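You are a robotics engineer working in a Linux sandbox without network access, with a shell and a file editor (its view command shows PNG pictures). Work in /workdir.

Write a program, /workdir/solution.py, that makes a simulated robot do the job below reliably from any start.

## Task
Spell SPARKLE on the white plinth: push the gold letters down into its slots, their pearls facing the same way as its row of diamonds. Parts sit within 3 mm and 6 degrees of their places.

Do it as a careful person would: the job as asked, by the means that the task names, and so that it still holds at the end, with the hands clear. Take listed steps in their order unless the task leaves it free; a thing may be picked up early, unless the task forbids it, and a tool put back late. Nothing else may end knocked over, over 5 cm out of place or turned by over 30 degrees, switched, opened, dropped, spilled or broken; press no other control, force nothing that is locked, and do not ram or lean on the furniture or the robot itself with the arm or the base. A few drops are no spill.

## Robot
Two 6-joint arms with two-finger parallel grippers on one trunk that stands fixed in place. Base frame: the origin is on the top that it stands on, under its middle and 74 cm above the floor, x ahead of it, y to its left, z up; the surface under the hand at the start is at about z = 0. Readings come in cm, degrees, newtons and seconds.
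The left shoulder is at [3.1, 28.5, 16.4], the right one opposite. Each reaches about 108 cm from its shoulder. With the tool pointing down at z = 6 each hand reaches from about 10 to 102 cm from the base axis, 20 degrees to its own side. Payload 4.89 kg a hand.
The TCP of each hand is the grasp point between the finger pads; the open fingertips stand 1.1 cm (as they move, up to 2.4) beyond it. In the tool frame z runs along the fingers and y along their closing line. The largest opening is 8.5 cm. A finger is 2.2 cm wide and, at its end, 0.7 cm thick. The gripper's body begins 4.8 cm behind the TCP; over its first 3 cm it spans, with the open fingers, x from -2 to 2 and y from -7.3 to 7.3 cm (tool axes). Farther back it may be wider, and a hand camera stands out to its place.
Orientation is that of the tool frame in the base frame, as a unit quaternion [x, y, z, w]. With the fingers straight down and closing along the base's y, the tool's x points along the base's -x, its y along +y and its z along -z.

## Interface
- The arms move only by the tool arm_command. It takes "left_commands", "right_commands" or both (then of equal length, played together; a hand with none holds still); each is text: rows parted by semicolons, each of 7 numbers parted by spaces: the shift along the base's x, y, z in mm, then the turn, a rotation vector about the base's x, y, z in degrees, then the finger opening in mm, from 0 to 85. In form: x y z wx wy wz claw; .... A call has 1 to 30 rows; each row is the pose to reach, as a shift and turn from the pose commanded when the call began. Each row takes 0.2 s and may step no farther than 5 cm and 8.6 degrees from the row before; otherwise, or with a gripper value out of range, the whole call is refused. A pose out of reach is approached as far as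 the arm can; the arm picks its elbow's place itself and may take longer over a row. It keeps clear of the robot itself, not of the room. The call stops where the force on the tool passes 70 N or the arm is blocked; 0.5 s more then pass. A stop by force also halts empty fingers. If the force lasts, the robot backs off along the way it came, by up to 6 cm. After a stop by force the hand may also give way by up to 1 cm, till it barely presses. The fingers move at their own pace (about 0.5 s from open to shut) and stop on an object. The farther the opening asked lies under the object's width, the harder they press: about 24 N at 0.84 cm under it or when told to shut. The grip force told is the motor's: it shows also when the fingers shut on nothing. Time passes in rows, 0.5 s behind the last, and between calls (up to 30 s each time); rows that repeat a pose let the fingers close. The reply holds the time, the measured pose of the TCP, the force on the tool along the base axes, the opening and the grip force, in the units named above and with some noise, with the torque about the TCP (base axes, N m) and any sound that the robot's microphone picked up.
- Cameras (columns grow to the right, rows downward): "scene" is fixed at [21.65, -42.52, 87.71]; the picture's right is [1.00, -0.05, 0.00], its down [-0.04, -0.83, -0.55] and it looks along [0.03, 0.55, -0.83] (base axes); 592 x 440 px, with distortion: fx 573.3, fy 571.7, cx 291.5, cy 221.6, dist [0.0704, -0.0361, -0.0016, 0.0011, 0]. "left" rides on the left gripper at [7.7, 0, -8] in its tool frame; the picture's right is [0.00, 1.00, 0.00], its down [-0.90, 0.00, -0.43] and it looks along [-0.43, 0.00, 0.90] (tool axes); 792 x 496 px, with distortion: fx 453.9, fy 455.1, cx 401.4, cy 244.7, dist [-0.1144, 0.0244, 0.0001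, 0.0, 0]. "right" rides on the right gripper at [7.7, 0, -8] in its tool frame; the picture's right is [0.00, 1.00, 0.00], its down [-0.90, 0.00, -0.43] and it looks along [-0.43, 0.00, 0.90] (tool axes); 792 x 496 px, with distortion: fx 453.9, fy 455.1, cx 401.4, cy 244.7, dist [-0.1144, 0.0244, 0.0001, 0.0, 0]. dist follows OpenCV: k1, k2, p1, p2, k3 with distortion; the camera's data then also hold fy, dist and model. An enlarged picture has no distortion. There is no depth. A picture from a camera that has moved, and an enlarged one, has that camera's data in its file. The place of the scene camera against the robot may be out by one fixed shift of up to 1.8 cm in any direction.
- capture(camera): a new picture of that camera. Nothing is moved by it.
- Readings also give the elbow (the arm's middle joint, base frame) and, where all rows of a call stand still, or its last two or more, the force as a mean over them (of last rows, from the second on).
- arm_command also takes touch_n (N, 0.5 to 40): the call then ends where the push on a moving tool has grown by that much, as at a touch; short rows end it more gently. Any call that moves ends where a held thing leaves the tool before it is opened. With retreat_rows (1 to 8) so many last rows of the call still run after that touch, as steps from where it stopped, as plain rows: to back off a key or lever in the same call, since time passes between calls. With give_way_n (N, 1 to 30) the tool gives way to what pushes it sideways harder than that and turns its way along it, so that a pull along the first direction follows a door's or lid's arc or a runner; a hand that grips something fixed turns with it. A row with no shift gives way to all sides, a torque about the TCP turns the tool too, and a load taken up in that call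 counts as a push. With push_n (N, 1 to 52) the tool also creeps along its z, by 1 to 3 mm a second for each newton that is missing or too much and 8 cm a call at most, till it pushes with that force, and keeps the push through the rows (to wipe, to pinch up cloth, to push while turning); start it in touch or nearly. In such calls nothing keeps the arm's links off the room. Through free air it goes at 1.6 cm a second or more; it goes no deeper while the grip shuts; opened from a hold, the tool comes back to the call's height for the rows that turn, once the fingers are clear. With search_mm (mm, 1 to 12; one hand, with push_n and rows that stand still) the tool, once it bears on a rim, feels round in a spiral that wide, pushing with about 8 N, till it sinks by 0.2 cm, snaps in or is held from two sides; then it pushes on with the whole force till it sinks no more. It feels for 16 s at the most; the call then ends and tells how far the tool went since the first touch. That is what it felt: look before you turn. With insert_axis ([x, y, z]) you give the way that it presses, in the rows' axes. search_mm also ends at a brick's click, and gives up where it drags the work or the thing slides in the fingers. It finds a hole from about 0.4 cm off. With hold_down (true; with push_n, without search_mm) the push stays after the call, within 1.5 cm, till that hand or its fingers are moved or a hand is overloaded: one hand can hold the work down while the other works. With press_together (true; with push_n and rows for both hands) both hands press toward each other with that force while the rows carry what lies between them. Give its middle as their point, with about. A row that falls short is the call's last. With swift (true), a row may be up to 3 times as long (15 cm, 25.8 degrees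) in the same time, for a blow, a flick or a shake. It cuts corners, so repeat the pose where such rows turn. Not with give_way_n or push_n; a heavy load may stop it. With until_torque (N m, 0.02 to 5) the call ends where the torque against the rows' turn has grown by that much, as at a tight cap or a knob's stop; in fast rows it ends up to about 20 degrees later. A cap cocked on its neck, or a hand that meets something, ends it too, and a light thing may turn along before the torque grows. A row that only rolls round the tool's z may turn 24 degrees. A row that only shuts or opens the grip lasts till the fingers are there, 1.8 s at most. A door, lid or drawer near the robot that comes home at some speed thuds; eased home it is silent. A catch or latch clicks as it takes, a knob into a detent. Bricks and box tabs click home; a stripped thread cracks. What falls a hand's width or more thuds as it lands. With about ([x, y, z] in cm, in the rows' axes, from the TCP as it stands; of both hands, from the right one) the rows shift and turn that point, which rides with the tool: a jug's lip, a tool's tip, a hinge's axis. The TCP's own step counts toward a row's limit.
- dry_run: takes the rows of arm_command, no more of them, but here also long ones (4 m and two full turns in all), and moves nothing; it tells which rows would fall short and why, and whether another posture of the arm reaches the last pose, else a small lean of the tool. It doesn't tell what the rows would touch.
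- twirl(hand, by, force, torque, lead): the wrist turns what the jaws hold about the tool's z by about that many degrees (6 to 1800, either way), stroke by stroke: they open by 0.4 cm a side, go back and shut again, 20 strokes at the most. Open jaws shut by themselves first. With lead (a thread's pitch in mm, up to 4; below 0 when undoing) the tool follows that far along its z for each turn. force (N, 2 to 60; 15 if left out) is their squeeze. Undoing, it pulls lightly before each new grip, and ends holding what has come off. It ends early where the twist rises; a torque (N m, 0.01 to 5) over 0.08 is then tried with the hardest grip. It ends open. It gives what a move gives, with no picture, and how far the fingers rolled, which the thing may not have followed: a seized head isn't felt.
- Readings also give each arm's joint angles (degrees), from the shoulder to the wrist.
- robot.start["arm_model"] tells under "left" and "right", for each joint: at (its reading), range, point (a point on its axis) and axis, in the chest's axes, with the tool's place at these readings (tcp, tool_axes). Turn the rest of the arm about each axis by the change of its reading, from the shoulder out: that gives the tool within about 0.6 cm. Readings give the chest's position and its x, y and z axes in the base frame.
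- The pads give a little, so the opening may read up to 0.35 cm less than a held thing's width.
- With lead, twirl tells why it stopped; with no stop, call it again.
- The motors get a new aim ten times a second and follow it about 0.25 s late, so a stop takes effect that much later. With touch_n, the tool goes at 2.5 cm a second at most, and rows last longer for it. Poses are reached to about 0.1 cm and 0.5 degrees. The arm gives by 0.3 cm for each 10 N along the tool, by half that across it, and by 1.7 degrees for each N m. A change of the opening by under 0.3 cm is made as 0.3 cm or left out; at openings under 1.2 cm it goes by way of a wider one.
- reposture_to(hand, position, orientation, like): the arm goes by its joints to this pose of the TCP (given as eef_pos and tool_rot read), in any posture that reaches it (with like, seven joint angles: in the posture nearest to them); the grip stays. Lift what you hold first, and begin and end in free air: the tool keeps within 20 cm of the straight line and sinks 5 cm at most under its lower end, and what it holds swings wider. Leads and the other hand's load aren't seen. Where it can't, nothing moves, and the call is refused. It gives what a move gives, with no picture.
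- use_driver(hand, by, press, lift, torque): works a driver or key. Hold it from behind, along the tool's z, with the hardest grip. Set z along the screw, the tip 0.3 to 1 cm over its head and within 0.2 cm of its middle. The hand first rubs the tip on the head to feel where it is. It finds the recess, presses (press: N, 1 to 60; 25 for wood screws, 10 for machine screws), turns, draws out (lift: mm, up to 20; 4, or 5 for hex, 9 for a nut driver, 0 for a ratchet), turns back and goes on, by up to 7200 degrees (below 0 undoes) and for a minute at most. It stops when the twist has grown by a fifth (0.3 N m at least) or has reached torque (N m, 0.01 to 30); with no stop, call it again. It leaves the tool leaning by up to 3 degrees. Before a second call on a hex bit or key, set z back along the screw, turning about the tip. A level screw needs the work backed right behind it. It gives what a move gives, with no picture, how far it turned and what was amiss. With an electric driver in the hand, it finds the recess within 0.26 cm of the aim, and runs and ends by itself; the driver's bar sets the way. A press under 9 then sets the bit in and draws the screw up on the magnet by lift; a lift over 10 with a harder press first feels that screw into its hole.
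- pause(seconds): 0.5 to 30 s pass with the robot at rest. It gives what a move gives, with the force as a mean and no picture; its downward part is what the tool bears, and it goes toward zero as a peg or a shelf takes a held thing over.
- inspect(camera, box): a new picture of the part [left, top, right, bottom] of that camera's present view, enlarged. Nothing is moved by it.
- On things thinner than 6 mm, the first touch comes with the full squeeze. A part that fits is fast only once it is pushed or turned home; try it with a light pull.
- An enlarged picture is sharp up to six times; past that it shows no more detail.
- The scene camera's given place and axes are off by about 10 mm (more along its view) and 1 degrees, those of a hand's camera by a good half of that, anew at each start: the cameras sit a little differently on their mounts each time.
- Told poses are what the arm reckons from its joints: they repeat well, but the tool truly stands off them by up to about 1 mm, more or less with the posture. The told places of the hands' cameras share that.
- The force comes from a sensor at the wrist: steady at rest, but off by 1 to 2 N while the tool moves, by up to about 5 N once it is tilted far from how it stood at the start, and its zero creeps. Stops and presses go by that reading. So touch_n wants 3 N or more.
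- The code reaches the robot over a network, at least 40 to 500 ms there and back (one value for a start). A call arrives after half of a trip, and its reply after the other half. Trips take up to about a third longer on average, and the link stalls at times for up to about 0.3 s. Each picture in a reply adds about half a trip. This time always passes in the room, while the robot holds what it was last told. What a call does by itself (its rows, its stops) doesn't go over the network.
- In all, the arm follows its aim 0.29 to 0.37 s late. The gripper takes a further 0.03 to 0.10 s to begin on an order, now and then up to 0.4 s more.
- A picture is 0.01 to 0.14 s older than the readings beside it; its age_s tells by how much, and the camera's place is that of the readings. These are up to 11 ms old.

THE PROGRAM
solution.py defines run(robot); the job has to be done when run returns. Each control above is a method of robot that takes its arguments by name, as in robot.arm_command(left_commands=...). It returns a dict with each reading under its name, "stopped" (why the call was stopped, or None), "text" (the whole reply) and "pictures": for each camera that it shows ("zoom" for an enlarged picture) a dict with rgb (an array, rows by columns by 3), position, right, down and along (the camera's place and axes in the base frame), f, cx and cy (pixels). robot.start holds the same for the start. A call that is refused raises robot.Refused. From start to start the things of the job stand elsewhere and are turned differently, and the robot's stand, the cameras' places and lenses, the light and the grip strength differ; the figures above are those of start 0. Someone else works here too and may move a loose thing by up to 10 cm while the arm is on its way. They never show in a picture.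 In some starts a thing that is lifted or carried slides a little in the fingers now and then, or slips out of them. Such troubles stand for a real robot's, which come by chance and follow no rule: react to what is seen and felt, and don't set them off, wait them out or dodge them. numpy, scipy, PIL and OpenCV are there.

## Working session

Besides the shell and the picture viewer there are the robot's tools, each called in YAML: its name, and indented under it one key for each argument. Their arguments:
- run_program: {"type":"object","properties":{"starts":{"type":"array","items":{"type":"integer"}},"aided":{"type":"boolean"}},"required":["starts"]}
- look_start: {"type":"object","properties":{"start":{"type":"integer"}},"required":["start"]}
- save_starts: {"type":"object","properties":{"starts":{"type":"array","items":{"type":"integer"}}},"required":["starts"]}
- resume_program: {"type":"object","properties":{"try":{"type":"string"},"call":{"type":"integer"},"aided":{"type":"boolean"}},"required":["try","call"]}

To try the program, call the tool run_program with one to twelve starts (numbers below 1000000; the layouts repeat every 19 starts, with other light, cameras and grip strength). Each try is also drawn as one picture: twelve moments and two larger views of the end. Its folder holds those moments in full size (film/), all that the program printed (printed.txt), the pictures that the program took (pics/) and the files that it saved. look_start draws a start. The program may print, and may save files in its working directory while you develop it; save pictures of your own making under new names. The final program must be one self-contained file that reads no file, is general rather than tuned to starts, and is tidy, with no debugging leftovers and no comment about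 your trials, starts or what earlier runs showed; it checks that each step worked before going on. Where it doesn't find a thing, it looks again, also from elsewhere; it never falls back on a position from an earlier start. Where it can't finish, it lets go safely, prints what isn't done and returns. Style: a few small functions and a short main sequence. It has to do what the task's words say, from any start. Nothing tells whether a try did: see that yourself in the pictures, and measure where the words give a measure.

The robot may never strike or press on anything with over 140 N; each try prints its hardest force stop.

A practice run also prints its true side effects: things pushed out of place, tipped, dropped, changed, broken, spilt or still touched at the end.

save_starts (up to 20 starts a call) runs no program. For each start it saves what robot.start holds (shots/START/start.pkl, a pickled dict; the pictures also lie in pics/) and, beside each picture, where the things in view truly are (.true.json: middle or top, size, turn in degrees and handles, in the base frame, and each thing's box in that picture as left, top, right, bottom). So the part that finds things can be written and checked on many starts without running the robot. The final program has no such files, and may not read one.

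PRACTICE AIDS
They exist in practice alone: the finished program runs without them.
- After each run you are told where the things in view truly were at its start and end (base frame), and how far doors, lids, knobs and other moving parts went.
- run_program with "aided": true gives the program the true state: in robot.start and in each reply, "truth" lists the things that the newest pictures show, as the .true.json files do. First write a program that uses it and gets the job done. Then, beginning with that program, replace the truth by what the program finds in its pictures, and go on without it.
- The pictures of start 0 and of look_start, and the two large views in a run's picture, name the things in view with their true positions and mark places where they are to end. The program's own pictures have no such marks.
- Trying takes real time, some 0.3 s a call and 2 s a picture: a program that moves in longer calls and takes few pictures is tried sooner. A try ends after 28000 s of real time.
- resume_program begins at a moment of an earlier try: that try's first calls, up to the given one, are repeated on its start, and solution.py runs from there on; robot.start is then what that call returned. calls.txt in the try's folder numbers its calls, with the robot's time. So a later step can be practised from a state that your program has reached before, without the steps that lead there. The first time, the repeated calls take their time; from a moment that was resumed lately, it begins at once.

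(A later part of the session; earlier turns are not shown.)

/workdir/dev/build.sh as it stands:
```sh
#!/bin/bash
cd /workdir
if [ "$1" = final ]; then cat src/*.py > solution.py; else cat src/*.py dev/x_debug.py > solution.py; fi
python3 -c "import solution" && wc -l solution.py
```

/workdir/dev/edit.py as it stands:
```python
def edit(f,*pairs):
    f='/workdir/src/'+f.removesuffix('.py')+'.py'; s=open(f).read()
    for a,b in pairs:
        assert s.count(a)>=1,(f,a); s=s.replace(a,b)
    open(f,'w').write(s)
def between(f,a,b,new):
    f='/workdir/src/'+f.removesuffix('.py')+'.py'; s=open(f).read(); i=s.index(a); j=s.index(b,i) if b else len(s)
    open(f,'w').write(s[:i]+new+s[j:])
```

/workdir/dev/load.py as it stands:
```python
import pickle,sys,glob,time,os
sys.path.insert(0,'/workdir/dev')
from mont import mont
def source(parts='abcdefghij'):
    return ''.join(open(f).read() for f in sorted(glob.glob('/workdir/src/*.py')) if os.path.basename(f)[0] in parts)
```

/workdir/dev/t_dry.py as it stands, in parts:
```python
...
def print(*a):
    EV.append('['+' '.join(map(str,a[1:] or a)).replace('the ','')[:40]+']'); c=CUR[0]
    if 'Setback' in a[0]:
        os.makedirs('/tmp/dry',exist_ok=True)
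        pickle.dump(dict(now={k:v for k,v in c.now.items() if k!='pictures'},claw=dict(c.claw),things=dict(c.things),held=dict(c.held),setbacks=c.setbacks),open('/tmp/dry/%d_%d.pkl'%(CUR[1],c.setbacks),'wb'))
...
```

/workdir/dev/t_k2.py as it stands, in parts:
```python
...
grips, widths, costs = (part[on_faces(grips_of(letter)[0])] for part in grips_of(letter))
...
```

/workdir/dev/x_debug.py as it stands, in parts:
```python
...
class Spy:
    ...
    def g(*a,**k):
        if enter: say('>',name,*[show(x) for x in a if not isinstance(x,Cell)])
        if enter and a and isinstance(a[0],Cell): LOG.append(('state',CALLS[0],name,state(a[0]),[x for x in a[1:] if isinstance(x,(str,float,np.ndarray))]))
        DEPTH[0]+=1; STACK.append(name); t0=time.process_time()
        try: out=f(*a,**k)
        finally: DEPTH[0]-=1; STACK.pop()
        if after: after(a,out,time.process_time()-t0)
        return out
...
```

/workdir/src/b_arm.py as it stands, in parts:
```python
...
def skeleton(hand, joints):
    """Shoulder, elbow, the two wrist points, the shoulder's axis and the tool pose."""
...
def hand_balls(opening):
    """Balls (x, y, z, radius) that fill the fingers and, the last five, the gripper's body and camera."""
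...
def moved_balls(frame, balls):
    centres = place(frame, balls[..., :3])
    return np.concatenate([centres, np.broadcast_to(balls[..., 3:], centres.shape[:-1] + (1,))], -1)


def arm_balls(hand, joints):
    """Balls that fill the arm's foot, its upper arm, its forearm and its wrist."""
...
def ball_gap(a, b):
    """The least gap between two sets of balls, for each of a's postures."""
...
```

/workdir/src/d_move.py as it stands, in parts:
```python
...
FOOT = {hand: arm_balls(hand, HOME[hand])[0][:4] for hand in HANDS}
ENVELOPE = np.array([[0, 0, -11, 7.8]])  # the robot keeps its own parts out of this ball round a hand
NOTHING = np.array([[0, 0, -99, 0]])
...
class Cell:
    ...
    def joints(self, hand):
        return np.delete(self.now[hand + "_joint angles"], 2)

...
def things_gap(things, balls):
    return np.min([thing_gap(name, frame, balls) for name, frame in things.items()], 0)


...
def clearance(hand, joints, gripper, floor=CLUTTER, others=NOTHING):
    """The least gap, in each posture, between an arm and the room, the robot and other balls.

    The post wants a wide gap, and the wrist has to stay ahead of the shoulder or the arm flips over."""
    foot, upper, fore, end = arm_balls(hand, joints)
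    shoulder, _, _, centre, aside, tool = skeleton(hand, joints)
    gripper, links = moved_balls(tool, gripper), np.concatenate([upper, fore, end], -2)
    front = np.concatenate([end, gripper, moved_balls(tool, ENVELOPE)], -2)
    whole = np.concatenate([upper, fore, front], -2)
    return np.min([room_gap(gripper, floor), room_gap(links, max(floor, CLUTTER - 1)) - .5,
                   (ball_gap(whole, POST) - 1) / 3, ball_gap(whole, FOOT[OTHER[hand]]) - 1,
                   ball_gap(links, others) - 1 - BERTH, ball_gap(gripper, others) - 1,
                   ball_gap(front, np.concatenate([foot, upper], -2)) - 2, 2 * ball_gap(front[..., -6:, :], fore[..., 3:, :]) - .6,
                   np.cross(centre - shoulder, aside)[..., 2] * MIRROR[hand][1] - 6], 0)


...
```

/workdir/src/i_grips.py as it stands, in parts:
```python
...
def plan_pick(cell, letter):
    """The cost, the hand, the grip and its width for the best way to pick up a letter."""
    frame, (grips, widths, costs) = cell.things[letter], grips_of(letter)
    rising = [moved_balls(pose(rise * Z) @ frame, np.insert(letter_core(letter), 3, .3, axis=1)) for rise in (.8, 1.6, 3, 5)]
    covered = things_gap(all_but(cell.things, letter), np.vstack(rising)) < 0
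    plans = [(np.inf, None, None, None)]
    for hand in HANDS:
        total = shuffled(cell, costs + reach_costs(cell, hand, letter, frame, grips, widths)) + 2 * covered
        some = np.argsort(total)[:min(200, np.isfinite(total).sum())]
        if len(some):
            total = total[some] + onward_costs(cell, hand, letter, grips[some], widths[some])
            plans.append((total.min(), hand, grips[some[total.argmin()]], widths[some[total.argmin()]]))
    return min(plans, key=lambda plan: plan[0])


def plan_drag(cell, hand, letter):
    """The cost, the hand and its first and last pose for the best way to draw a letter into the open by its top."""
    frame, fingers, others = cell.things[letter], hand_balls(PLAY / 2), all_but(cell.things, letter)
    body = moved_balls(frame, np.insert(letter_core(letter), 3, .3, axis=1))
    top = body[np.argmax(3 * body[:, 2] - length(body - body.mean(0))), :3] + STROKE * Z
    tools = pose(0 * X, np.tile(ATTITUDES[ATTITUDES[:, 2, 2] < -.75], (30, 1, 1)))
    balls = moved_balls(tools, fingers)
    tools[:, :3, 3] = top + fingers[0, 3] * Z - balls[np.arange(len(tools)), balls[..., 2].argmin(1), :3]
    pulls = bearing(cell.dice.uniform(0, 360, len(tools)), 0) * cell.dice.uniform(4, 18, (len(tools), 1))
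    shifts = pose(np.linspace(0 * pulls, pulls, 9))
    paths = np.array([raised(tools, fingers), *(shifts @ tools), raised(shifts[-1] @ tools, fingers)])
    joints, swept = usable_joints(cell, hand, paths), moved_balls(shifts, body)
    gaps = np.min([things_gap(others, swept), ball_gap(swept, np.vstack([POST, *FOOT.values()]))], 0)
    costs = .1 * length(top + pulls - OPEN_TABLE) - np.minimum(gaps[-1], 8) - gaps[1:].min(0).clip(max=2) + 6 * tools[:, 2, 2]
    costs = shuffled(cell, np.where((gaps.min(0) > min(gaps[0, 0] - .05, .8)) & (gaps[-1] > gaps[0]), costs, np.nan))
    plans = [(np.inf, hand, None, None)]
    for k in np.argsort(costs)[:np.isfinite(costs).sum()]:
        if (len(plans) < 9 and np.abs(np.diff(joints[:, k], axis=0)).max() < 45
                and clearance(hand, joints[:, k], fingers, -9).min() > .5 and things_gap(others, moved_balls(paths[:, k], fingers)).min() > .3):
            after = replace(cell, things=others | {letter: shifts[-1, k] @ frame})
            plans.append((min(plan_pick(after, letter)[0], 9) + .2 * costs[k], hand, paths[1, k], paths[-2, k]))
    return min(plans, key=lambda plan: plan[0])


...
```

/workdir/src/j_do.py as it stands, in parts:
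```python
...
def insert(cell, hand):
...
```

View /workdir/runs/020_start72/film.png

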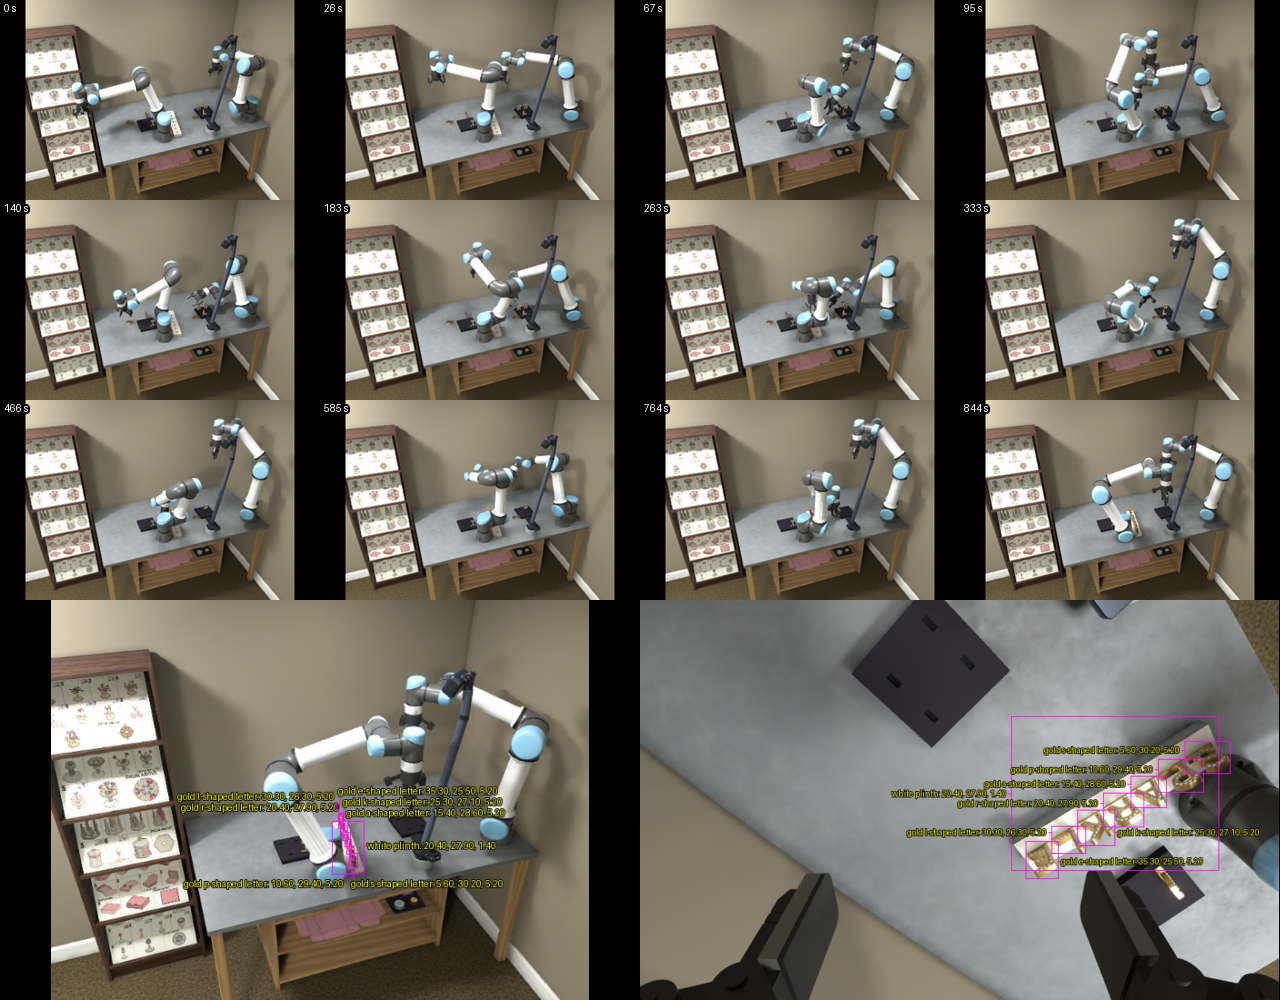

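```bash
cd /workdir; for d in runs/01[1-9]* runs/020*; do [ -f $d/trace.txt ] && awk -v d=$d '/> pick|plan_handover|closed|> insert|> hand_over/{a[++n]=$0} /STOP/{s=$0} /slipped/{print d, $0; print "    ",substr(a[n-2],1,130); print "    ",substr(a[n-1],1,130); print "    ",substr(a[n],1,130); print "    ",substr(s,1,200)}' $d/trace.txt; done | head -130
```

```text
runs/011_start14 Setback: K slipped out of the left hand
      139  338.4      closed 4.4 want 4.40
      142  341.9  > hand_over left
      142  341.9   = plan_handover (P([-0.7, -0.1, 5.01] r[180.0, 0.0, 0.0]) 1.20 P([43.36, 34.23, 17.11] r[48.8, 4.1, 22.9])) cpu 1.1
      141  341.9     STOP stopped in row 6 (left hand): the held thing left the tool; the commanded pose is now the measured one [[0.5, -0.3, -0.5], [1.1, -0.1, 0.4]]
runs/015_start10 Setback: E slipped out of the left hand
      289  759.5  > insert right
      304  787.6   > pick E left P([0.0, 1.71, 0.34] r[69.3, 69.3, -69.3]) 4.40
      312  817.4      closed 4.4 want 4.40
      313  819.4     STOP stopped in row 5 (left hand): the held thing left the tool; the commanded pose is now the measured one [[-0.1, -0.2, 0.6], [-0.7, -0.3, 0.3]]
runs/015_start11 Setback: A slipped out of the left hand
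      102  331.6  > insert right
      113  364.8   > pick A left P([0.0, -1.95, -0.3] r[-42.9, -42.9, -82.4]) 4.40
      120  385.6      closed 4.4 want 4.40
      122  389.8     STOP stopped in row 6 (left hand): the held thing left the tool; the commanded pose is now the measured one [[0.7, 0.3, -0.4], [0.6, 0.9, 0.0]]
runs/015_start15 Setback: P slipped out of the left hand
       99  313.3  > insert right
      149  463.3   > pick P left P([0.0, 1.71, 0.94] r[69.3, -69.3, 69.3]) 4.40
      155  485.5      closed 4.4 want 4.40
      157  489.6     STOP stopped in row 6 (left hand): the held thing left the tool; the commanded pose is now the measured one [[0.1, -0.4, 0.2], [0.2, 0.1, 0.8]]
runs/015_start5 Setback: L slipped out of the left hand
      219  710.8  > insert right
      236  753.5   > pick L left P([0.0, 1.71, 0.94] r[69.3, 69.3, -69.3]) 4.40
      243  776.7      closed 4.4 want 4.40
      245  781.2     STOP stopped in row 6 (left hand): the held thing left the tool; the commanded pose is now the measured one [[0.3, 0.5, -0.7], [0.2, 0.8, -0.3]]
runs/015_start9 Setback: E slipped out of the left hand
      245  645.2   > pick E left P([-0.0, -0.1, 5.01] r[180.0, 0.0, 0.0]) 1.20
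      246  653.7   > pick E left P([-0.08, -0.1, 4.93] r[-0.0, -165.0, -0.0]) 1.20
      252  670.1      closed 1.2 want 1.20
      254  674.3     STOP stopped in row 5 (left hand): the held thing left the tool; the commanded pose is now the measured one [[0.2, 0.5, -0.4], [2.4, 0.1, -0.7]]
runs/019_start38 Setback: E slipped out of the left hand
      230  527.5  > insert right
      246  555.8   > pick E left P([0.91, -1.41, 2.36] r[-84.9, -22.4, 32.1]) 7.22
      253  574.8      closed 7.3 want 7.22
      255  578.8     STOP stopped in row 6 (left hand): the held thing left the tool; the commanded pose is now the measured one [[-1.5, -1.1, -1.3], [0.1, 0.4, -0.4]]
runs/019_start53 Setback: K slipped out of the left hand
       93  226.9  > insert right
      111  261.4   > pick K left P([0.0, 1.71, 0.34] r[69.3, 69.3, -69.3]) 4.40
      119  286.3      closed 4.4 want 4.40
      121  289.4     STOP stopped in row 6 (left hand): the held thing left the tool; the commanded pose is now the measured one [[-0.7, -1.2, 0.9], [1.0, 0.8, -0.1]]
runs/019_start53 Setback: S slipped out of the right hand
      488 1100.0  > insert right
      507 1141.8   > pick S right P([1.91, -0.1, 6.79] r[-0.0, -150.0, -0.0]) 1.20
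      514 1160.0      closed 1.2 want 1.20
      516 1163.3     STOP stopped in row 5 (right hand): the held thing left the tool; the commanded pose is now the measured one [[-0.4, -1.4, 3.9], [-0.5, -0.4, 1.3]]
runs/019_start53 Setback: S slipped out of the right hand
      514 1160.0      closed 1.2 want 1.20
      546 1218.6   > pick S right P([1.21, -0.1, 6.79] r[173.9, 0.0, -46.6]) 1.20
      552 1231.9      closed 1.2 want 1.20
      554 1235.2     STOP stopped in row 5 (right hand): the held thing left the tool; the commanded pose is now the measured one [[-2.5, -2.2, 0.0], [-1.4, -0.8, 0.8]]
runs/019_start53 Setback: P slipped out of the right hand
      791 1692.9   = plan_handover (P([-0.08, -0.1, 5.63] r[-0.0, -165.0, -0.0]) 1.20 P([39.37, 2.99, 20.82] r[57.2, -3.5, 17.5])) cpu 
      799 1711.1     closed 1.2 want 1.20
      801 1714.7  > insert right
      804 1725.9    STOP stopped in row 10 (right hand): the held thing left the tool; the commanded pose is now the measured one [[0.0, -1.7, 3.1], [-1.1, 0.0, 1.1]]
runs/020_start64 Setback: P slipped out of the right hand
       92  221.3  > insert left
      107  246.3   > pick P right P([0.0, 1.71, 0.94] r[69.3, 69.3, -69.3]) 4.40
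      113  261.6      closed 4.4 want 4.40
      114  263.4     STOP stopped in row 4 (right hand): the held thing left the tool; the commanded pose is now the measured one [[0.1, -0.2, -0.1], [-0.2, 0.2, 0.3]]
runs/020_start64 Setback: A slipped out of the left hand
      346  757.0      closed 4.4 want 4.40
      349  760.7  > hand_over left
      349  760.7   = plan_handover (P([-0.08, -0.1, 4.23] r[178.5, 0.0, -23.5]) 1.20 P([38.39, 32.06, 17.4] r[68.3, -14.4, -25.3])) cpu
      350  763.7    STOP stopped in row 5 (left hand): the held thing left the tool; the commanded pose is now the measured one [[2.1, -1.9, -0.4], [0.7, 0.4, -0.4]]
runs/020_start66 Setback: A slipped out of the left hand
       86  223.8   > pick A left P([-0.7, -0.1, 4.31] r[180.0, 0.0, 0.0]) 1.20
       92  242.6      closed 1.2 want 1.20
       94  246.2  > insert left
       95  250.5    STOP stopped in row 17 (left hand): the held thing left the tool; the commanded pose is now the measured one [[-0.9, -0.1, -0.9], [-0.7, 0.4, -0.2]]
runs/020_start66 Setback: S slipped out of the right hand
      285  625.6      closed 4.4 want 4.40
      288  629.3  > hand_over right
      288  629.3   = plan_handover (P([1.21, -0.1, 4.69] r[173.9, 0.0, -46.6]) 1.20 P([45.35, 24.81, 18.2] r[67.2, 52.6, 137.4])) cpu 1
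      289  632.7    STOP stopped in row 6 (right hand): the held thing left the tool; the commanded pose is now the measured one [[2.3, -0.8, 0.3], [0.2, -0.6, 0.4]]
runs/020_start72 Setback: S slipped out of the right hand
      280  619.7   > pick S right P([1.01, -0.1, 5.71] r[-0.0, -135.0, -0.0]) 1.20
      286  634.6      closed 1.2 want 1.20
      288  638.0  > insert right
      289  639.6    STOP stopped in row 6 (right hand): the held thing left the tool; the commanded pose is now the measured one [[-2.1, -3.3, 0.0], [0.7, 0.1, -0.1]]
```

```bash
cd /workdir; grep -A18 -E "SHORT" runs/020_start52/trace.txt | grep -E "SHORT|reach|joint angles|blocked|Setback|>" | cut -c1-250; grep -E "> (pick|drag|survey)|  A at" runs/020_start52/trace.txt | cut -c1-200
```

```text
 294  654.3    SHORT P([14.89, 27.69, 3.8] r[-140.9, -50.5, 24.9]) t: 654.3
left_joint angles: [6.6, -15.2, 0.0, 153.4, 108.2, 106.8, -129.4]
right_joint angles: [44.8, -8.1, 0.0, 80.2, 72.2, 89.6, -0.3]
 333  746.8    SHORT P([16.41, 35.75, 3.98] r[-44.0, -124.4, -19.2]) t: 746.8
left_joint angles: [9.1, -2.0, 0.0, 148.2, 100.7, 111.5, -20.8]
left hand out of reach, approached as far as the arm can: row 5 (row 5: the arm would meet the robot's body; short by 0.5 cm and 0.0 degrees)
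right_joint angles: [29.9, -8.1, 0.0, 80.0, 72.0, 89.8, -0.3]
 334  747.7  SHORT P([16.44, 35.73, 12.32] r[-44.0, -124.4, -19.2]) t: 747.7
left_joint angles: [9.1, -2.0, 0.0, 148.2, 100.7, 111.5, -20.8]
left hand out of reach, approached as far as the arm can: row 1 (row 1: the arm would meet the robot's body; short by 1.5 cm and 0.0 degrees)
right_joint angles: [29.9, -8.1, 0.0, 80.0, 72.0, 89.8, -0.3]
   0    0.0  > survey
  88  207.0     A at [21.64, 44.35, 0.69] yaw 148.6 tilt 90 | true [21.5, 44.2, 0.7] 149.0 90
  88  207.0   > pick S left P([-0.0, -0.1, 5.01] r[180.0, 0.0, 0.0]) 1.20
 111  250.2   > pick R right P([0.0, -1.71, 0.34] r[-69.3, 69.3, 69.3]) 4.40
 145  316.9   > pick K left P([0.0, 1.71, 0.34] r[69.3, 69.3, -69.3]) 4.40
 185  422.8   > pick L right P([0.0, -1.71, 0.34] r[-69.3, 69.3, 69.3]) 4.40
 218  482.2   > pick E left P([0.0, 1.71, 0.34] r[69.3, 69.3, -69.3]) 4.40
 252  550.2   > pick P left P([1.95, 1.94, -0.43] r[82.5, -36.8, -41.0]) 1.65
 288  625.9   > drag A
 295  656.5  > survey
 326  728.3     A at [16.38, 35.85, 0.63] yaw 146.9 tilt 91 | true [16.4, 35.7, 0.7] 147.0 90
 326  728.3   > pick A left P([-0.05, 1.35, 2.34] r[81.0, 34.3, 43.2]) 7.22
 334  747.7  > survey
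```

```bash
cd /workdir/dev; grep -A22 -E "294  654.3    SHORT" ../runs/020_start52/trace.txt | cut -c1-250 | head -24; sed -n '/334  747.7  > survey/,$p' ../runs/020_start52/trace.txt | grep -E "> (pick|drag|survey|hand|insert)|  A at" | cut -c1-200; cat > t_x.py <<'E'
exec(open('/workdir/dev/common.py').read())
np.set_printoptions(precision=1,suppress=True,linewidth=200)
def parts(h,j,op):
    foot,upper,fore,end=arm_balls(h,j); T=skeleton(h,j)[-1]; g=moved_balls(T,hand_balls(op)); return dict(foot=foot[:4],drum=foot[4:],upper=upper,fore=fore[-4:],end=end,fing=g[:-5],cam=g[-2:-1],env=moved_balls(T,ENVELOPE)),T
for j,op in [([-1,-32,144.5,86.2,112.6,-117],.7),([-14.7,-33,139.4,79.7,103.4,133.2],.7),([6.6,-15.2,153.4,108.2,106.8,-129.4],.7),([9.1,-2,148.2,100.7,111.5,-20.8],8.5),([-84,-20,134,70,86,4],8.5)]:
    a,T=parts('left',np.array(j,float),op)
    print(j,T[:3,3],T[:3,2]*10,sorted([(round(float(ball_gap(a[p],a[q])),1),p,q) for p in('fore','end','fing','cam','env') for q in('foot','drum','upper')])[:5])
E
python3 t_x.py
```

```text
 294  654.3    SHORT P([14.89, 27.69, 3.8] r[-140.9, -50.5, 24.9]) t: 654.3
left_eef_pos: [17.29, 34.23, 3.15]
left_tool_rot: [0.9, 0.322, -0.157, -0.247]
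left_contact_force: [1.0, 2.2, 6.0]
left_torque: [0.12, -0.05, -0.03]
left_opening: 0.96
left_grasp_force: 1.7
left_joint angles: [6.6, -15.2, 0.0, 153.4, 108.2, 106.8, -129.4]
left_elbow: [-5.19, 42.6, 57.39]
right_eef_pos: [25.75, -3.26, 46.37]
right_tool_rot: [-0.383, 0.924, 0.004, 0.0]
right_contact_force: [0.7, 0.9, -0.3]
right_torque: [-0.14, 0.14, 0.0]
right_opening: 2.6
right_grasp_force: 0.0
right_joint angles: [44.8, -8.1, 0.0, 80.2, 72.2, 89.6, -0.3]
right_elbow: [1.21, -45.68, 58.49]
left joints allow a turn about the tool's z of: [40.0, -300.0]
chest position: [-0.0, 0.0, 16.43]
chest axes: [[1.0, 0.0, 0.0], [0.0, 1.0, 0.0001], [0.0, -0.0001, 1.0]]
Setback: no letter lay within the fingers' reach
 295  656.5  > survey
 315  695.5   > relocate_plinth P([25.8, 21.6, 2.8] r[0.0, 0.0, 54.0])
 334  747.7  > survey
 358  796.4  > hand_over left
 369  827.4  > hand_over right
 380  852.8  > insert left
[-1, -32, 144.5, 86.2, 112.6, -117] [18.8 38.1 13. ] [-4.2  3.8 -8.3] [(4.1, 'env', 'drum'), (4.2, 'fing', 'drum'), (4.7, 'fing', 'foot'), (5.3, 'env', 'foot'), (7.3, 'env', 'upper')]
[-14.7, -33, 139.4, 79.7, 103.4, 133.2] [20.4 37.7 15.5] [-4.8  1.1 -8.7] [(4.4, 'fing', 'drum'), (5.4, 'env', 'drum'), (6.4, 'fing', 'foot'), (7.3, 'env', 'foot'), (7.7, 'env', 'upper')]
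[6.6, -15.2, 153.4, 108.2, 106.8, -129.4] [17.2 34.3  3.1] [-4.4  3.4 -8.3] [(3.6, 'env', 'drum'), (3.6, 'fing', 'foot'), (5.2, 'fing', 'drum'), (5.6, 'env', 'foot'), (6.5, 'end', 'upper')]
[9.1, -2, 148.2, 100.7, 111.5, -20.8] [16.4 35.7  3.4] [-6.   4.7 -6.5] [(3.3, 'fing', 'foot'), (4.2, 'cam', 'drum'), (5.4, 'env', 'drum'), (5.5, 'cam', 'foot'), (6.4, 'env', 'foot')]
[-84, -20, 134, 70, 86, 4] [22.2 52.1 16.1] [-0.  -7.  -7.2] [(3.5, 'fing', 'drum'), (6.6, 'env', 'drum'), (7.4, 'fing', 'upper'), (7.9, 'env', 'upper'), (8.1, 'cam', 'upper')]
```

```bash
cd /workdir/dev; python3 - <<'E'
import sys; sys.path.insert(0,'/workdir/dev')
from edit import *
edit('d_move',
('''ENVELOPE = np.array([[0, 0, -11, 7.8]])  # the robot keeps its own parts out of this ball round a hand''','''ENVELOPE = np.array([[0, 0, -11, 7.8], [0, 0, 0, 4.9]])  # the robot keeps its own parts out of these balls round a hand'''),
('front[..., -6:, :]','front[..., -7:, :]'))
E
(timeout 550 python3 t_dry.py 0 2 4 6 8 10 12 14 33 16 18 > /tmp/d0 & timeout 550 python3 t_dry.py 1 3 5 7 26 9 11 13 15 34 17 >/tmp/d1; wait); cat /tmp/d0 /tmp/d1
```

```text
0 survey | S:r ins-r | P:l ins-l | K:l ins-l | L:l ins-l | R:r pass ins-l | E:l pass ins-r | A:l pass pass ins-l check2 [SPARKLE stands complete.] cpu 20
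2 survey | P:r pass ins-l | A:l pass ins-r | R:r pass ins-l | L:r pass ins-l | E:l ins-l SHOVE [no letter lay within fingers' reach] survey SHOVE [no letter lay within fingers' reach] survey SHOVE [no letter lay within fingers' reach] survey SHOVE [no letter lay within fingers' reach] survey SHOVE [no letter lay within fingers' reach] survey SHOVE [no letter lay within fingers' reach] survey SHOVE [no letter lay within fingers' reach] survey SHOVE [no letter lay within fingers' reach] survey SHOVE [no letter lay within fingers' reach] survey SHOVE [no letter lay within fingers' reach] survey SHOVE [no letter lay within fingers' reach] survey SHOVE [no letter lay within fingers' reach] survey SHOVE cpu 71
4 survey | S:r pass ins-l | P:l ins-l | A:l ins-l | R:r pass ins-l | K:l ins-l | L:l pass ins-r | E:l pass ins-r check2 [SPARKLE stands complete.] cpu 9
6 survey | S:r ins-r | P:r pass ins-l | A:l ins-l | R:r pass ins-l | K:l ins-l | L:l ins-l | E:l ins-l check2 [SPARKLE stands complete.] cpu 10
8 survey | S:r pass ins-l | P:r pass ins-l | A:l ins-l | R:r pass ins-l | K:l pass ins-r | L:l ins-l | E:l ins-l check2 [SPARKLE stands complete.] cpu 10
10 survey | S:r pass ins-l | P:r pass ins-l | A:l ins-l | R:r pass ins-l | K:l pass ins-r | L:l ins-l | E:l pass ins-r check2 [SPARKLE stands complete.] cpu 10
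12 survey | P:r pass ins-l | A:l pass ins-r | R:r pass ins-l | K:l ins-l | L:r ins-r | E:l pass ins-r | S:l pass ins-r check2 [SPARKLE stands complete.] cpu 12
14 survey | S:l ins-l | R:r pass ins-l | K:l pass ins-r nowatch | L:r pass ins-l | E:l pass ins-r | P:l pass ins-r SHOVE [no letter lay within fingers' reach] survey respawn A[17. 31.] | A:r pass ins-l check2 [SPARKLE stands complete.] cpu 40
33 survey | S:l ins-l | R:r pass ins-l | K:l pass ins-r | L:r pass ins-l | E:l pass ins-r | P:l pass ins-r SHOVE [no letter lay within fingers' reach] survey respawn A[18. 31.] | A:r pass ins-l check2 [SPARKLE stands complete.] cpu 23
16 survey | S:r pass ins-l | A:l pass ins-r | R:r ins-r | K:l ins-l | L:r ins-r | P:l pass ins-r | E:l ins-l check2 [SPARKLE stands complete.] cpu 11
18 survey | P:l ins-l | A:l ins-l | R:r ins-r | L:r pass ins-l | E:l ins-l | K:l pass ins-r | S:r pass ins-l check2 [SPARKLE stands complete.] cpu 10
1 survey | S:r ins-r | P:r pass ins-l | R:r pass ins-l | K:l pass ins-r | L:l ins-l | E:l pass ins-r SHOVE [no letter lay within fingers' reach] survey respawn A[29. 65.] | A:l ins-l check2 [SPARKLE stands complete.] cpu 30
3 survey | S:r pass ins-l | P:r pass ins-l | A:l pass ins-r | R:r pass ins-l | K:l ins-l | L:l ins-l | E:l ins-l check2 [SPARKLE stands complete.] cpu 10
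5 survey | S:l ins-l | P:l ins-l | R:r ins-r nowatch | K:l pass ins-r | L:l pass ins-r | E:l pass ins-r | A:l pass pass ins-l check2 [SPARKLE stands complete.] cpu 15
7 survey | S:l ins-l | P:r pass ins-l | R:l pass ins-r | K:l pass ins-r | L:r ins-r | E:l ins-l SHOVE [no letter lay within fingers' reach] survey respawn A[16. 60.] | A:l pass ins-r check2 [SPARKLE stands complete.] cpu 16
26 survey | S:l ins-l | P:r pass ins-l | R:l pass ins-r | K:l pass ins-r | L:r ins-r | E:l ins-l SHOVE [no letter lay within fingers' reach] survey respawn A[12. 64.] | A:l pass pass ins-l check2 [SPARKLE stands complete.] cpu 18
9 survey | A:l ins-l | R:r pass ins-l | L:l ins-l | E:l ins-l | K:l pass ins-r | S:r pass ins-l | P:r pass ins-l check2 [SPARKLE stands complete.] cpu 11
11 survey | S:l ins-l | P:r ins-r | A:l pass ins-r | R:r pass ins-l | K:l ins-l | L:r pass ins-l | E:l pass ins-r check2 [SPARKLE stands complete.] cpu 11
13 survey | P:r pass ins-l | A:l pass ins-r | K:l ins-l | L:r ins-r | E:l ins-l | R:r pass ins-l | S:r pass ins-l check2 [SPARKLE stands complete.] cpu 16
15 survey | R:l ins-l | K:l pass ins-r | L:l ins-l | E:l pass ins-r SHOVE [no letter lay within fingers' reach] survey SHOVE [no letter lay within fingers' reach] survey SHOVE [no letter lay within fingers' reach] survey SHOVE [no letter lay within fingers' reach] survey SHOVE [no letter lay within fingers' reach] survey SHOVE [no letter lay within fingers' reach] survey SHOVE [no letter lay within fingers' reach] survey SHOVE [no letter lay within fingers' reach] survey SHOVE [no letter lay within fingers' reach] survey SHOVE [no letter lay within fingers' reach] survey SHOVE [no letter lay within fingers' reach] survey SHOVE [no letter lay within fingers' reach] survey SHOVE [no letter lay within fingers'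 reach] survey SHOVE cpu 64
34 survey | R:l ins-l | K:l pass ins-r | L:l ins-l | E:l pass ins-r SHOVE [no letter lay within fingers' reach] survey SHOVE [no letter lay within fingers' reach] survey SHOVE [no letter lay within fingers' reach] survey SHOVE [no letter lay within fingers' reach] survey SHOVE [no letter lay within fingers' reach] survey SHOVE [no letter lay within fingers' reach] survey SHOVE [no letter lay within fingers' reach] survey SHOVE [no letter lay within fingers' reach] survey SHOVE [no letter lay within fingers' reach] survey SHOVE [no letter lay within fingers' reach] survey SHOVE [no letter lay within fingers' reach] survey SHOVE [no letter lay within fingers' reach] survey SHOVE [no letter lay within fingers' reach] survey SHOVE cpu 65
17 survey | R:l ins-l | K:l ins-l | L:r pass ins-l | E:l ins-l | A:l pass pass ins-l | S:r ins-r | P:r ins-r check2 [SPARKLE stands complete.] cpu 11
```

```bash
cd /workdir/dev; for r in 3.4 4.0; do sed -i -E "s/\[0, 0, 0, [0-9.]+\]\]\)  # the robot/[0, 0, 0, $r]])  # the robot/" ../src/d_move.py; echo $r; (timeout 250 python3 t_dry.py 2 21 14 33 > /tmp/d0 & timeout 250 python3 t_dry.py 15 34 1 0 >/tmp/d1; wait); cat /tmp/d0 /tmp/d1 | cut -c1-300; done
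```

```text
3.4
2 survey | P:r pass ins-l | A:l pass ins-r | R:r pass ins-l | L:r pass ins-l | E:l ins-l | K:l pass ins-r | S:r pass ins-l check2 [SPARKLE stands complete.] cpu 16
21 survey | P:r pass ins-l | A:l pass ins-r | R:r pass ins-l | L:r pass ins-l | E:l ins-l | K:l pass ins-r | S:r pass ins-l check2 [SPARKLE stands complete.] cpu 11
14 survey | S:l ins-l | R:r pass ins-l | K:l pass ins-r nowatch | L:r pass ins-l | E:l pass ins-r | P:l pass ins-r SHOVE [no letter lay within fingers' reach] survey respawn A[14. 58.] | A:l pass ins-r check2 [SPARKLE stands complete.] cpu 41
33 survey | S:l ins-l | R:r pass ins-l | K:l pass ins-r | L:r pass ins-l | E:l pass ins-r | P:l pass ins-r SHOVE [no letter lay within fingers' reach] survey respawn A[18. 31.] | A:r pass ins-l check2 [SPARKLE stands complete.] cpu 25
15 survey | R:l ins-l | K:l pass ins-r | L:l ins-l | E:l pass ins-r SHOVE [no letter lay within fingers' reach] survey respawn A[33. 38.] | A:l pass ins-r | S:r ins-r | P:l pass ins-r check2 [SPARKLE stands complete.] cpu 26
34 survey | R:l ins-l | K:l pass ins-r | L:l ins-l | E:l pass ins-r SHOVE [no letter lay within fingers' reach] survey respawn A[34. 38.] | A:l pass ins-r | S:r ins-r | P:l pass ins-r check2 [SPARKLE stands complete.] cpu 20
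1 survey | S:r ins-r | P:r pass ins-l | R:r pass ins-l | K:l pass ins-r | L:l ins-l | E:l pass ins-r SHOVE [no letter lay within fingers' reach] survey respawn A[29. 65.] | A:l ins-l check2 [SPARKLE stands complete.] cpu 22
0 survey | S:r ins-r | P:l ins-l | A:l ins-l | K:l ins-l | L:l ins-l | R:r pass ins-l | E:l pass ins-r check2 [SPARKLE stands complete.] cpu 9
4.0
2 survey | P:r pass ins-l | A:l pass ins-r | R:r pass ins-l | L:r pass ins-l | E:l ins-l | K:l pass ins-r | S:r pass ins-l check2 [SPARKLE stands complete.] cpu 16
21 survey | P:r pass ins-l | A:l pass ins-r | R:r pass ins-l | L:r pass ins-l | E:l ins-l | K:l pass ins-r | S:r pass ins-l check2 [SPARKLE stands complete.] cpu 10
14 survey | S:l ins-l | R:r pass ins-l | K:l pass ins-r nowatch | L:r pass ins-l | E:l pass ins-r | P:l pass ins-r SHOVE [no letter lay within fingers' reach] survey respawn A[17. 31.] | A:r pass ins-l check2 [SPARKLE stands complete.] cpu 39
33 survey | S:l ins-l | R:r pass ins-l | K:l pass ins-r | L:r pass ins-l | E:l pass ins-r | P:l pass ins-r SHOVE [no letter lay within fingers' reach] survey respawn A[18. 31.] | A:r pass ins-l check2 [SPARKLE stands complete.] cpu 24
15 survey | R:l ins-l | K:l pass ins-r | L:l ins-l | E:l pass ins-r SHOVE [no letter lay within fingers' reach] survey SHOVE [no letter lay within fingers' reach] survey SHOVE [no letter lay within fingers' reach] survey SHOVE [no letter lay within fingers' reach] survey SHOVE [no letter lay within 
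34 survey | R:l ins-l | K:l pass ins-r | L:l ins-l | E:l pass ins-r SHOVE [no letter lay within fingers' reach] survey SHOVE [no letter lay within fingers' reach] survey SHOVE [no letter lay within fingers' reach] survey SHOVE [no letter lay within fingers' reach] survey SHOVE [no letter lay within 
1 survey | S:r ins-r | P:r pass ins-l | R:r pass ins-l | K:l pass ins-r | L:l ins-l | E:l pass ins-r SHOVE [no letter lay within fingers' reach] survey respawn A[29. 65.] | A:l ins-l check2 [SPARKLE stands complete.] cpu 26
0 survey | S:r ins-r | P:l ins-l | A:l ins-l | K:l ins-l | L:l ins-l | R:r pass ins-l | E:l pass ins-r check2 [SPARKLE stands complete.] cpu 10
```

```bash
cd /workdir/dev; python3 - <<'E'
import sys,re; sys.path.insert(0,'/workdir/dev')
from edit import *
edit('d_move',
('''ENVELOPE = np.array([[0, 0, -11, 7.8], [0, 0, 0, 4.0]])  # the robot keeps its own parts out of these balls round a hand''','''ENVELOPE = np.array([[0, 0, -11, 7.8]])  # the robot keeps its own parts out of this ball round a hand'''),
('front[..., -7:, :]','front[..., -6:, :]'))
between('i_grips','''        if (len(plans) < 9 and''','''    return min(plans, key=lambda plan: plan[0])


def find_meeting''','''        if len(plans) < 13 and np.abs(np.diff(joints[:, k], axis=0)).max() < 45:
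            room = clearance(hand, joints[:, k], fingers, -9).min()
            if room > .5 and things_gap(others, moved_balls(paths[:, k], fingers)).min() > .3:
                after = plan_pick(replace(cell, things=others | {letter: shifts[-1, k] @ frame}), letter)[0]
                plans.append((min(after, 9) + .2 * costs[k] + .5 * max(2.5 - room, 0), hand, paths[1, k], paths[-2, k]))
''')
E
(timeout 250 python3 t_dry.py 2 14 33 7 > /tmp/d0 & timeout 250 python3 t_dry.py 15 34 1 26 >/tmp/d1; wait); cat /tmp/d0 /tmp/d1 | cut -c1-300; cd ..; dev/build.sh
```

```text
2 survey | P:r pass ins-l | A:l pass ins-r | R:r pass ins-l | L:r pass ins-l | E:l ins-l | K:l pass ins-r | S:r pass ins-l check2 [SPARKLE stands complete.] cpu 17
14 survey | S:l ins-l | R:r pass ins-l | K:l pass ins-r nowatch | L:r pass ins-l | E:l pass ins-r | P:l pass ins-r SHOVE [no letter lay within fingers' reach] survey respawn A[17. 31.] | A:r pass ins-l check2 [SPARKLE stands complete.] cpu 46
33 survey | S:l ins-l | R:r pass ins-l | K:l pass ins-r | L:r pass ins-l | E:l pass ins-r | P:l pass ins-r SHOVE [no letter lay within fingers' reach] survey respawn A[18. 31.] | A:r pass ins-l check2 [SPARKLE stands complete.] cpu 26
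7 survey | S:l ins-l | P:r pass ins-l | R:l pass ins-r | K:l pass ins-r | L:r ins-r | E:l ins-l SHOVE [no letter lay within fingers' reach] survey respawn A[11. 61.] | A:l pass pass ins-l check2 [SPARKLE stands complete.] cpu 18
15 survey | R:l ins-l | K:l pass ins-r | L:l ins-l | E:l pass ins-r SHOVE [no letter lay within fingers' reach] survey respawn A[36. 38.] | A:l pass ins-r | S:r ins-r | P:l pass ins-r check2 [SPARKLE stands complete.] cpu 29
34 survey | R:l ins-l | K:l pass ins-r | L:l ins-l | E:l pass ins-r SHOVE [no letter lay within fingers' reach] survey respawn A[34. 38.] | A:l pass ins-r | S:r ins-r | P:l pass ins-r check2 [SPARKLE stands complete.] cpu 22
1 survey | S:r ins-r | P:r pass ins-l | R:r pass ins-l | K:l pass ins-r | L:l ins-l | E:l pass ins-r | A:l pass ins-r check2 [SPARKLE stands complete.] cpu 15
26 survey | S:l ins-l | P:r pass ins-l | R:l pass ins-r | K:l pass ins-r | L:r ins-r | E:l ins-l SHOVE [no letter lay within fingers' reach] survey respawn A[12. 62.] | A:l pass pass ins-l check2 [SPARKLE stands complete.] cpu 19
1788 solution.py
```

run_program:
  starts: [111,112,113,114,115,116,117,118]
  aided: true

```text
start 111: the program ran to its end; ended at 683 s after 335 calls; force stops 0; side effects: none; picture: runs/021_start111/film.png
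truly, at the start (base frame, cm): white plinth middle [35.0, 6.5, 1.4], turned 161.0 degrees; gold s-shaped letter middle [44.6, -11.0, 0.7], turned 94.0 degrees; gold p-shaped letter middle [21.7, -13.3, 2.1], turned -71.0 degrees; gold a-shaped letter middle [46.8, 39.5, 0.7], turned 127.0 degrees; gold r-shaped letter middle [35.8, -11.5, 4.4], turned -90.0 degrees; gold k-shaped letter middle [36.5, 45.9, 4.4], turned -90.0 degrees; gold l-shaped letter middle [26.8, -13.0, 4.4], turned -90.0 degrees; gold e-shaped letter middle [36.5, 38.7, 4.4], turned -90.0 degrees; gold t-shaped letter middle [27.5, 37.1, 4.4], turned -90.0 degrees
truly, at the end (base frame, cm): white plinth middle [35.0, 6.5, 1.4], turned 161.0 degrees; gold s-shaped letter middle [49.2, 1.7, 5.2], turned 161.0 degrees; gold p-shaped letter middle [44.4, 3.3, 5.2], turned 162.0 degrees; gold a-shaped letter middle [39.7, 4.9, 5.2], turned 161.0 degrees; gold r-shaped letter middle [35.0, 6.5, 5.2], turned 160.0 degrees; gold k-shaped letter middle [30.3, 8.1, 5.2], turned 161.0 degrees; gold l-shaped letter middle [25.5, 9.8, 5.2], turned 161.0 degrees; gold e-shaped letter middle [20.8, 11.4, 5.2], turned 161.0 degrees; gold t-shaped letter middle [27.5, 37.1, 4.4], turned -90.0 degrees; letter stand middle [31.4, -15.9, 1.0], turned -90.0 degrees
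SPARKLE stands complete.

start 112: the program ran to its end; ended at 709 s after 282 calls; force stops 0; side effects: none; picture: runs/021_start112/film.png
truly, at the start (base frame, cm): white plinth middle [27.6, 25.4, 1.4], turned -17.0 degrees; gold s-shaped letter middle [36.1, -16.3, 3.6], turned -113.0 degrees; gold p-shaped letter middle [22.5, -11.9, 4.4], turned -90.0 degrees; gold a-shaped letter middle [22.6, 54.7, 4.4], turned -97.0 degrees; gold r-shaped letter middle [31.5, -3.1, 4.4], turned -90.0 degrees; gold k-shaped letter middle [31.8, 55.2, 4.4], turned -97.0 degrees; gold l-shaped letter middle [13.5, -9.7, 0.6], turned 89.0 degrees; gold e-shaped letter middle [30.9, 48.1, 4.4], turned -97.0 degrees; letter stand middle [27.0, -7.5, 1.0], turned -90.0 degrees
truly, at the end (base frame, cm): white plinth middle [27.6, 25.4, 1.4], turned -17.0 degrees; gold s-shaped letter middle [13.2, 29.7, 5.2], turned -17.0 degrees; gold p-shaped letter middle [18.0, 28.2, 5.2], turned -18.0 degrees; gold a-shaped letter middle [22.8, 26.8, 5.2], turned -16.0 degrees; gold r-shaped letter middle [27.5, 25.4, 5.2], turned -17.0 degrees; gold k-shaped letter middle [32.3, 23.9, 5.2], turned -17.0 degrees; gold l-shaped letter middle [37.2, 22.5, 5.2], turned -17.0 degrees; gold e-shaped letter middle [41.9, 21.1, 5.2], turned -17.0 degrees
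SPARKLE stands complete.

start 113: the program ran to its end; ended at 652 s after 293 calls; force stops 0; side effects: none; picture: runs/021_start113/film.png
truly, at the start (base frame, cm): white plinth middle [24.5, 17.3, 1.4], turned -84.0 degrees; gold s-shaped letter middle [46.7, -10.7, 0.6], turned -50.0 degrees; gold p-shaped letter middle [27.5, -16.9, 4.4], turned -90.0 degrees; gold a-shaped letter middle [27.5, 49.3, 4.4], turned -90.0 degrees; gold r-shaped letter middle [36.5, -8.1, 4.4], turned -90.0 degrees; gold k-shaped letter middle [25.5, 58.4, 0.7], turned -178.0 degrees; gold l-shaped letter middle [19.2, -19.3, 0.6], turned 95.0 degrees; gold e-shaped letter middle [36.5, 43.7, 4.4], turned -90.0 degrees; gold t-shaped letter middle [27.5, 42.1, 4.4], turned -90.0 degrees; letter stand middle [32.0, 46.5, 1.0], turned -90.0 degrees; letter stand middle [32.0, -12.5, 1.0], turned -90.0 degrees
truly, at the end (base frame, cm): white plinth middle [24.5, 17.3, 1.4], turned -84.0 degrees; gold s-shaped letter middle [22.8, 32.2, 5.2], turned -84.0 degrees; gold p-shaped letter middle [23.4, 27.3, 5.2], turned -84.0 degrees; gold a-shaped letter middle [24.0, 22.3, 5.2], turned -84.0 degrees; gold r-shaped letter middle [24.5, 17.3, 5.2], turned -84.0 degrees; gold k-shaped letter middle [25.1, 12.4, 5.2], turned -84.0 degrees; gold l-shaped letter middle [25.6, 7.4, 5.2], turned -84.0 degrees; gold e-shaped letter middle [26.2, 2.4, 5.2], turned -84.0 degrees
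SPARKLE stands complete.

start 114: the program ran to its end; ended at 658 s after 291 calls; force stops 0; side effects: none; picture: runs/021_start114/film.png
truly, at the start (base frame, cm): white plinth middle [23.1, 14.7, 1.4], turned -168.0 degrees; gold s-shaped letter middle [31.5, -15.3, 4.4], turned -90.0 degrees; gold p-shaped letter middle [22.5, -16.9, 4.4], turned -90.0 degrees; gold a-shaped letter middle [22.0, 50.8, 4.4], turned -90.0 degrees; gold r-shaped letter middle [11.9, -8.6, 0.6], turned 86.0 degrees; gold k-shaped letter middle [31.0, 52.4, 4.4], turned -90.0 degrees; gold l-shaped letter middle [19.0, -3.7, 3.6], turned -2.0 degrees; gold e-shaped letter middle [25.4, 37.2, 2.1], turned -157.0 degrees; letter stand middle [27.0, -12.5, 1.0], turned -90.0 degrees
truly, at the end (base frame, cm): white plinth middle [23.1, 14.7, 1.4], turned -168.0 degrees; gold s-shaped letter middle [37.7, 17.8, 5.2], turned -168.0 degrees; gold p-shaped letter middle [32.9, 16.7, 5.2], turned -169.0 degrees; gold a-shaped letter middle [28.0, 15.7, 5.2], turned -168.0 degrees; gold r-shaped letter middle [23.1, 14.7, 5.2], turned -169.0 degrees; gold k-shaped letter middle [18.2, 13.7, 5.2], turned -169.0 degrees; gold l-shaped letter middle [13.3, 12.6, 5.2], turned -168.0 degrees; gold e-shaped letter middle [8.4, 11.6, 5.2], turned -168.0 degrees
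SPARKLE stands complete.

start 115: the program ran to its end; ended at 918 s after 415 calls; force stops 0; side effects: none; picture: runs/021_start115/film.png
truly, at the start (base frame, cm): white plinth middle [27.7, 14.6, 1.4], turned 31.0 degrees; gold s-shaped letter middle [31.5, -15.3, 4.4], turned -90.0 degrees; gold p-shaped letter middle [37.3, -22.0, 2.1], turned -8.0 degrees; gold a-shaped letter middle [22.5, 49.3, 4.4], turned -90.0 degrees; gold r-shaped letter middle [32.7, -1.0, 0.7], turned -175.0 degrees; gold k-shaped letter middle [35.8, 60.6, 0.7], turned -165.0 degrees; gold l-shaped letter middle [22.5, -9.7, 4.4], turned -90.0 degrees; gold e-shaped letter middle [31.3, 33.6, 0.7], turned 58.0 degrees; letter stand middle [27.0, -12.5, 1.0], turned -90.0 degrees; gold t-shaped letter middle [22.5, 42.1, 4.4], turned -90.0 degrees
truly, at the end (base frame, cm): white plinth middle [27.7, 14.6, 1.4], turned 31.0 degrees; gold s-shaped letter middle [15.0, 6.8, 5.2], turned 32.0 degrees; gold p-shaped letter middle [19.2, 9.4, 5.2], turned 31.0 degrees; gold a-shaped letter middle [23.5, 11.9, 5.2], turned 31.0 degrees; gold r-shaped letter middle [27.8, 14.6, 5.2], turned 32.0 degrees; gold k-shaped letter middle [32.0, 17.1, 5.2], turned 31.0 degrees; gold l-shaped letter middle [36.3, 19.8, 5.2], turned 31.0 degrees; gold e-shaped letter middle [40.6, 22.4, 5.2], turned 32.0 degrees; gold t-shaped letter middle [22.5, 42.1, 4.4], turned -90.0 degrees
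SPARKLE stands complete.

start 116: the program ran to its end; ended at 718 s after 325 calls; force stops 0; side effects: none; picture: runs/021_start116/film.png
truly, at the start (base frame, cm): white plinth middle [33.8, 22.0, 1.4], turned -23.0 degrees; gold s-shaped letter middle [33.9, -25.8, 0.7], turned -8.0 degrees; gold p-shaped letter middle [15.9, -20.7, 0.7], turned -58.0 degrees; gold a-shaped letter middle [44.0, 37.9, 0.7], turned 76.0 degrees; gold r-shaped letter middle [44.1, -13.5, 0.7], turned 43.0 degrees; gold k-shaped letter middle [16.2, 49.5, 0.6], turned 32.0 degrees; gold l-shaped letter middle [18.7, -8.5, 0.7], turned -95.0 degrees; gold e-shaped letter middle [36.5, 43.7, 4.4], turned -90.0 degrees; letter stand middle [32.0, -12.5, 1.0], turned -90.0 degrees; gold t-shaped letter middle [27.5, 42.1, 4.4], turned -90.0 degrees
truly, at the end (base frame, cm): white plinth middle [33.8, 22.0, 1.4], turned -23.0 degrees; gold s-shaped letter middle [20.0, 27.9, 5.2], turned -22.0 degrees; gold p-shaped letter middle [24.6, 25.9, 5.2], turned -23.0 degrees; gold a-shaped letter middle [29.2, 23.9, 5.2], turned -23.0 degrees; gold r-shaped letter middle [33.8, 22.0, 5.2], turned -22.0 degrees; gold k-shaped letter middle [38.4, 20.0, 5.2], turned -23.0 degrees; gold l-shaped letter middle [43.0, 18.1, 5.2], turned -24.0 degrees; gold e-shaped letter middle [47.6, 16.1, 5.2], turned -23.0 degrees; gold t-shaped letter middle [27.4, 42.1, 4.4], turned -90.0 degrees; letter stand middle [32.0, -12.5, 1.0], turned -90.0 degrees; letter stand middle [31.9, 46.5, 1.0], turned -90.0 degrees
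SPARKLE stands complete.

start 117: the program ran to its end; ended at 633 s after 295 calls; force stops 0; side effects: none; picture: runs/021_start117/film.png
truly, at the start (base frame, cm): white plinth middle [27.0, 11.7, 1.4], turned -140.0 degrees; gold s-shaped letter middle [44.0, -13.6, 0.7], turned 123.0 degrees; gold p-shaped letter middle [22.0, -4.5, 0.7], turned -153.0 degrees; gold a-shaped letter middle [35.9, 29.9, 0.7], turned 7.0 degrees; gold r-shaped letter middle [33.6, -30.1, 0.7], turned 22.0 degrees; gold k-shaped letter middle [32.7, 47.2, 4.4], turned -93.0 degrees; gold l-shaped letter middle [22.5, -14.7, 4.4], turned -90.0 degrees; gold e-shaped letter middle [32.4, 40.0, 4.4], turned -93.0 degrees
truly, at the end (base frame, cm): white plinth middle [27.0, 11.7, 1.4], turned -140.0 degrees; gold s-shaped letter middle [38.5, 21.4, 5.2], turned -140.0 degrees; gold p-shaped letter middle [34.7, 18.2, 5.2], turned -140.0 degrees; gold a-shaped letter middle [30.8, 15.0, 5.2], turned -140.0 degrees; gold r-shaped letter middle [27.0, 11.7, 5.2], turned -140.0 degrees; gold k-shaped letter middle [23.2, 8.5, 5.2], turned -141.0 degrees; gold l-shaped letter middle [19.3, 5.2, 5.2], turned -141.0 degrees; gold e-shaped letter middle [15.5, 2.1, 5.2], turned -140.0 degrees
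SPARKLE stands complete.

start 118: the program ran to its end; ended at 783 s after 367 calls; force stops 0; side effects: none; picture: runs/021_start118/film.png
truly, at the start (base frame, cm): white plinth middle [31.2, 17.5, 1.4], turned -158.0 degrees; gold s-shaped letter middle [38.6, 3.1, 2.0], turned -84.0 degrees; gold p-shaped letter middle [27.5, -16.9, 4.4], turned -90.0 degrees; gold a-shaped letter middle [27.3, 52.2, 4.4], turned -92.0 degrees; gold r-shaped letter middle [43.8, -14.7, 0.6], turned -101.0 degrees; gold k-shaped letter middle [36.3, 53.5, 4.4], turned -92.0 degrees; gold l-shaped letter middle [20.2, -15.3, 0.7], turned -151.0 degrees; gold e-shaped letter middle [39.9, 39.7, 2.1], turned -105.0 degrees; letter stand middle [32.0, -12.5, 1.0], turned -90.0 degrees
truly, at the end (base frame, cm): white plinth middle [31.2, 17.5, 1.4], turned -158.0 degrees; gold s-shaped letter middle [45.2, 23.1, 5.2], turned -157.0 degrees; gold p-shaped letter middle [40.5, 21.3, 5.2], turned -157.0 degrees; gold a-shaped letter middle [35.9, 19.3, 5.2], turned -158.0 degrees; gold r-shaped letter middle [31.3, 17.5, 5.2], turned -157.0 degrees; gold k-shaped letter middle [26.6, 15.6, 5.2], turned -158.0 degrees; gold l-shaped letter middle [21.9, 13.8, 5.2], turned -159.0 degrees; gold e-shaped letter middle [17.3, 11.9, 5.2], turned -159.0 degrees
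SPARKLE stands complete.
```

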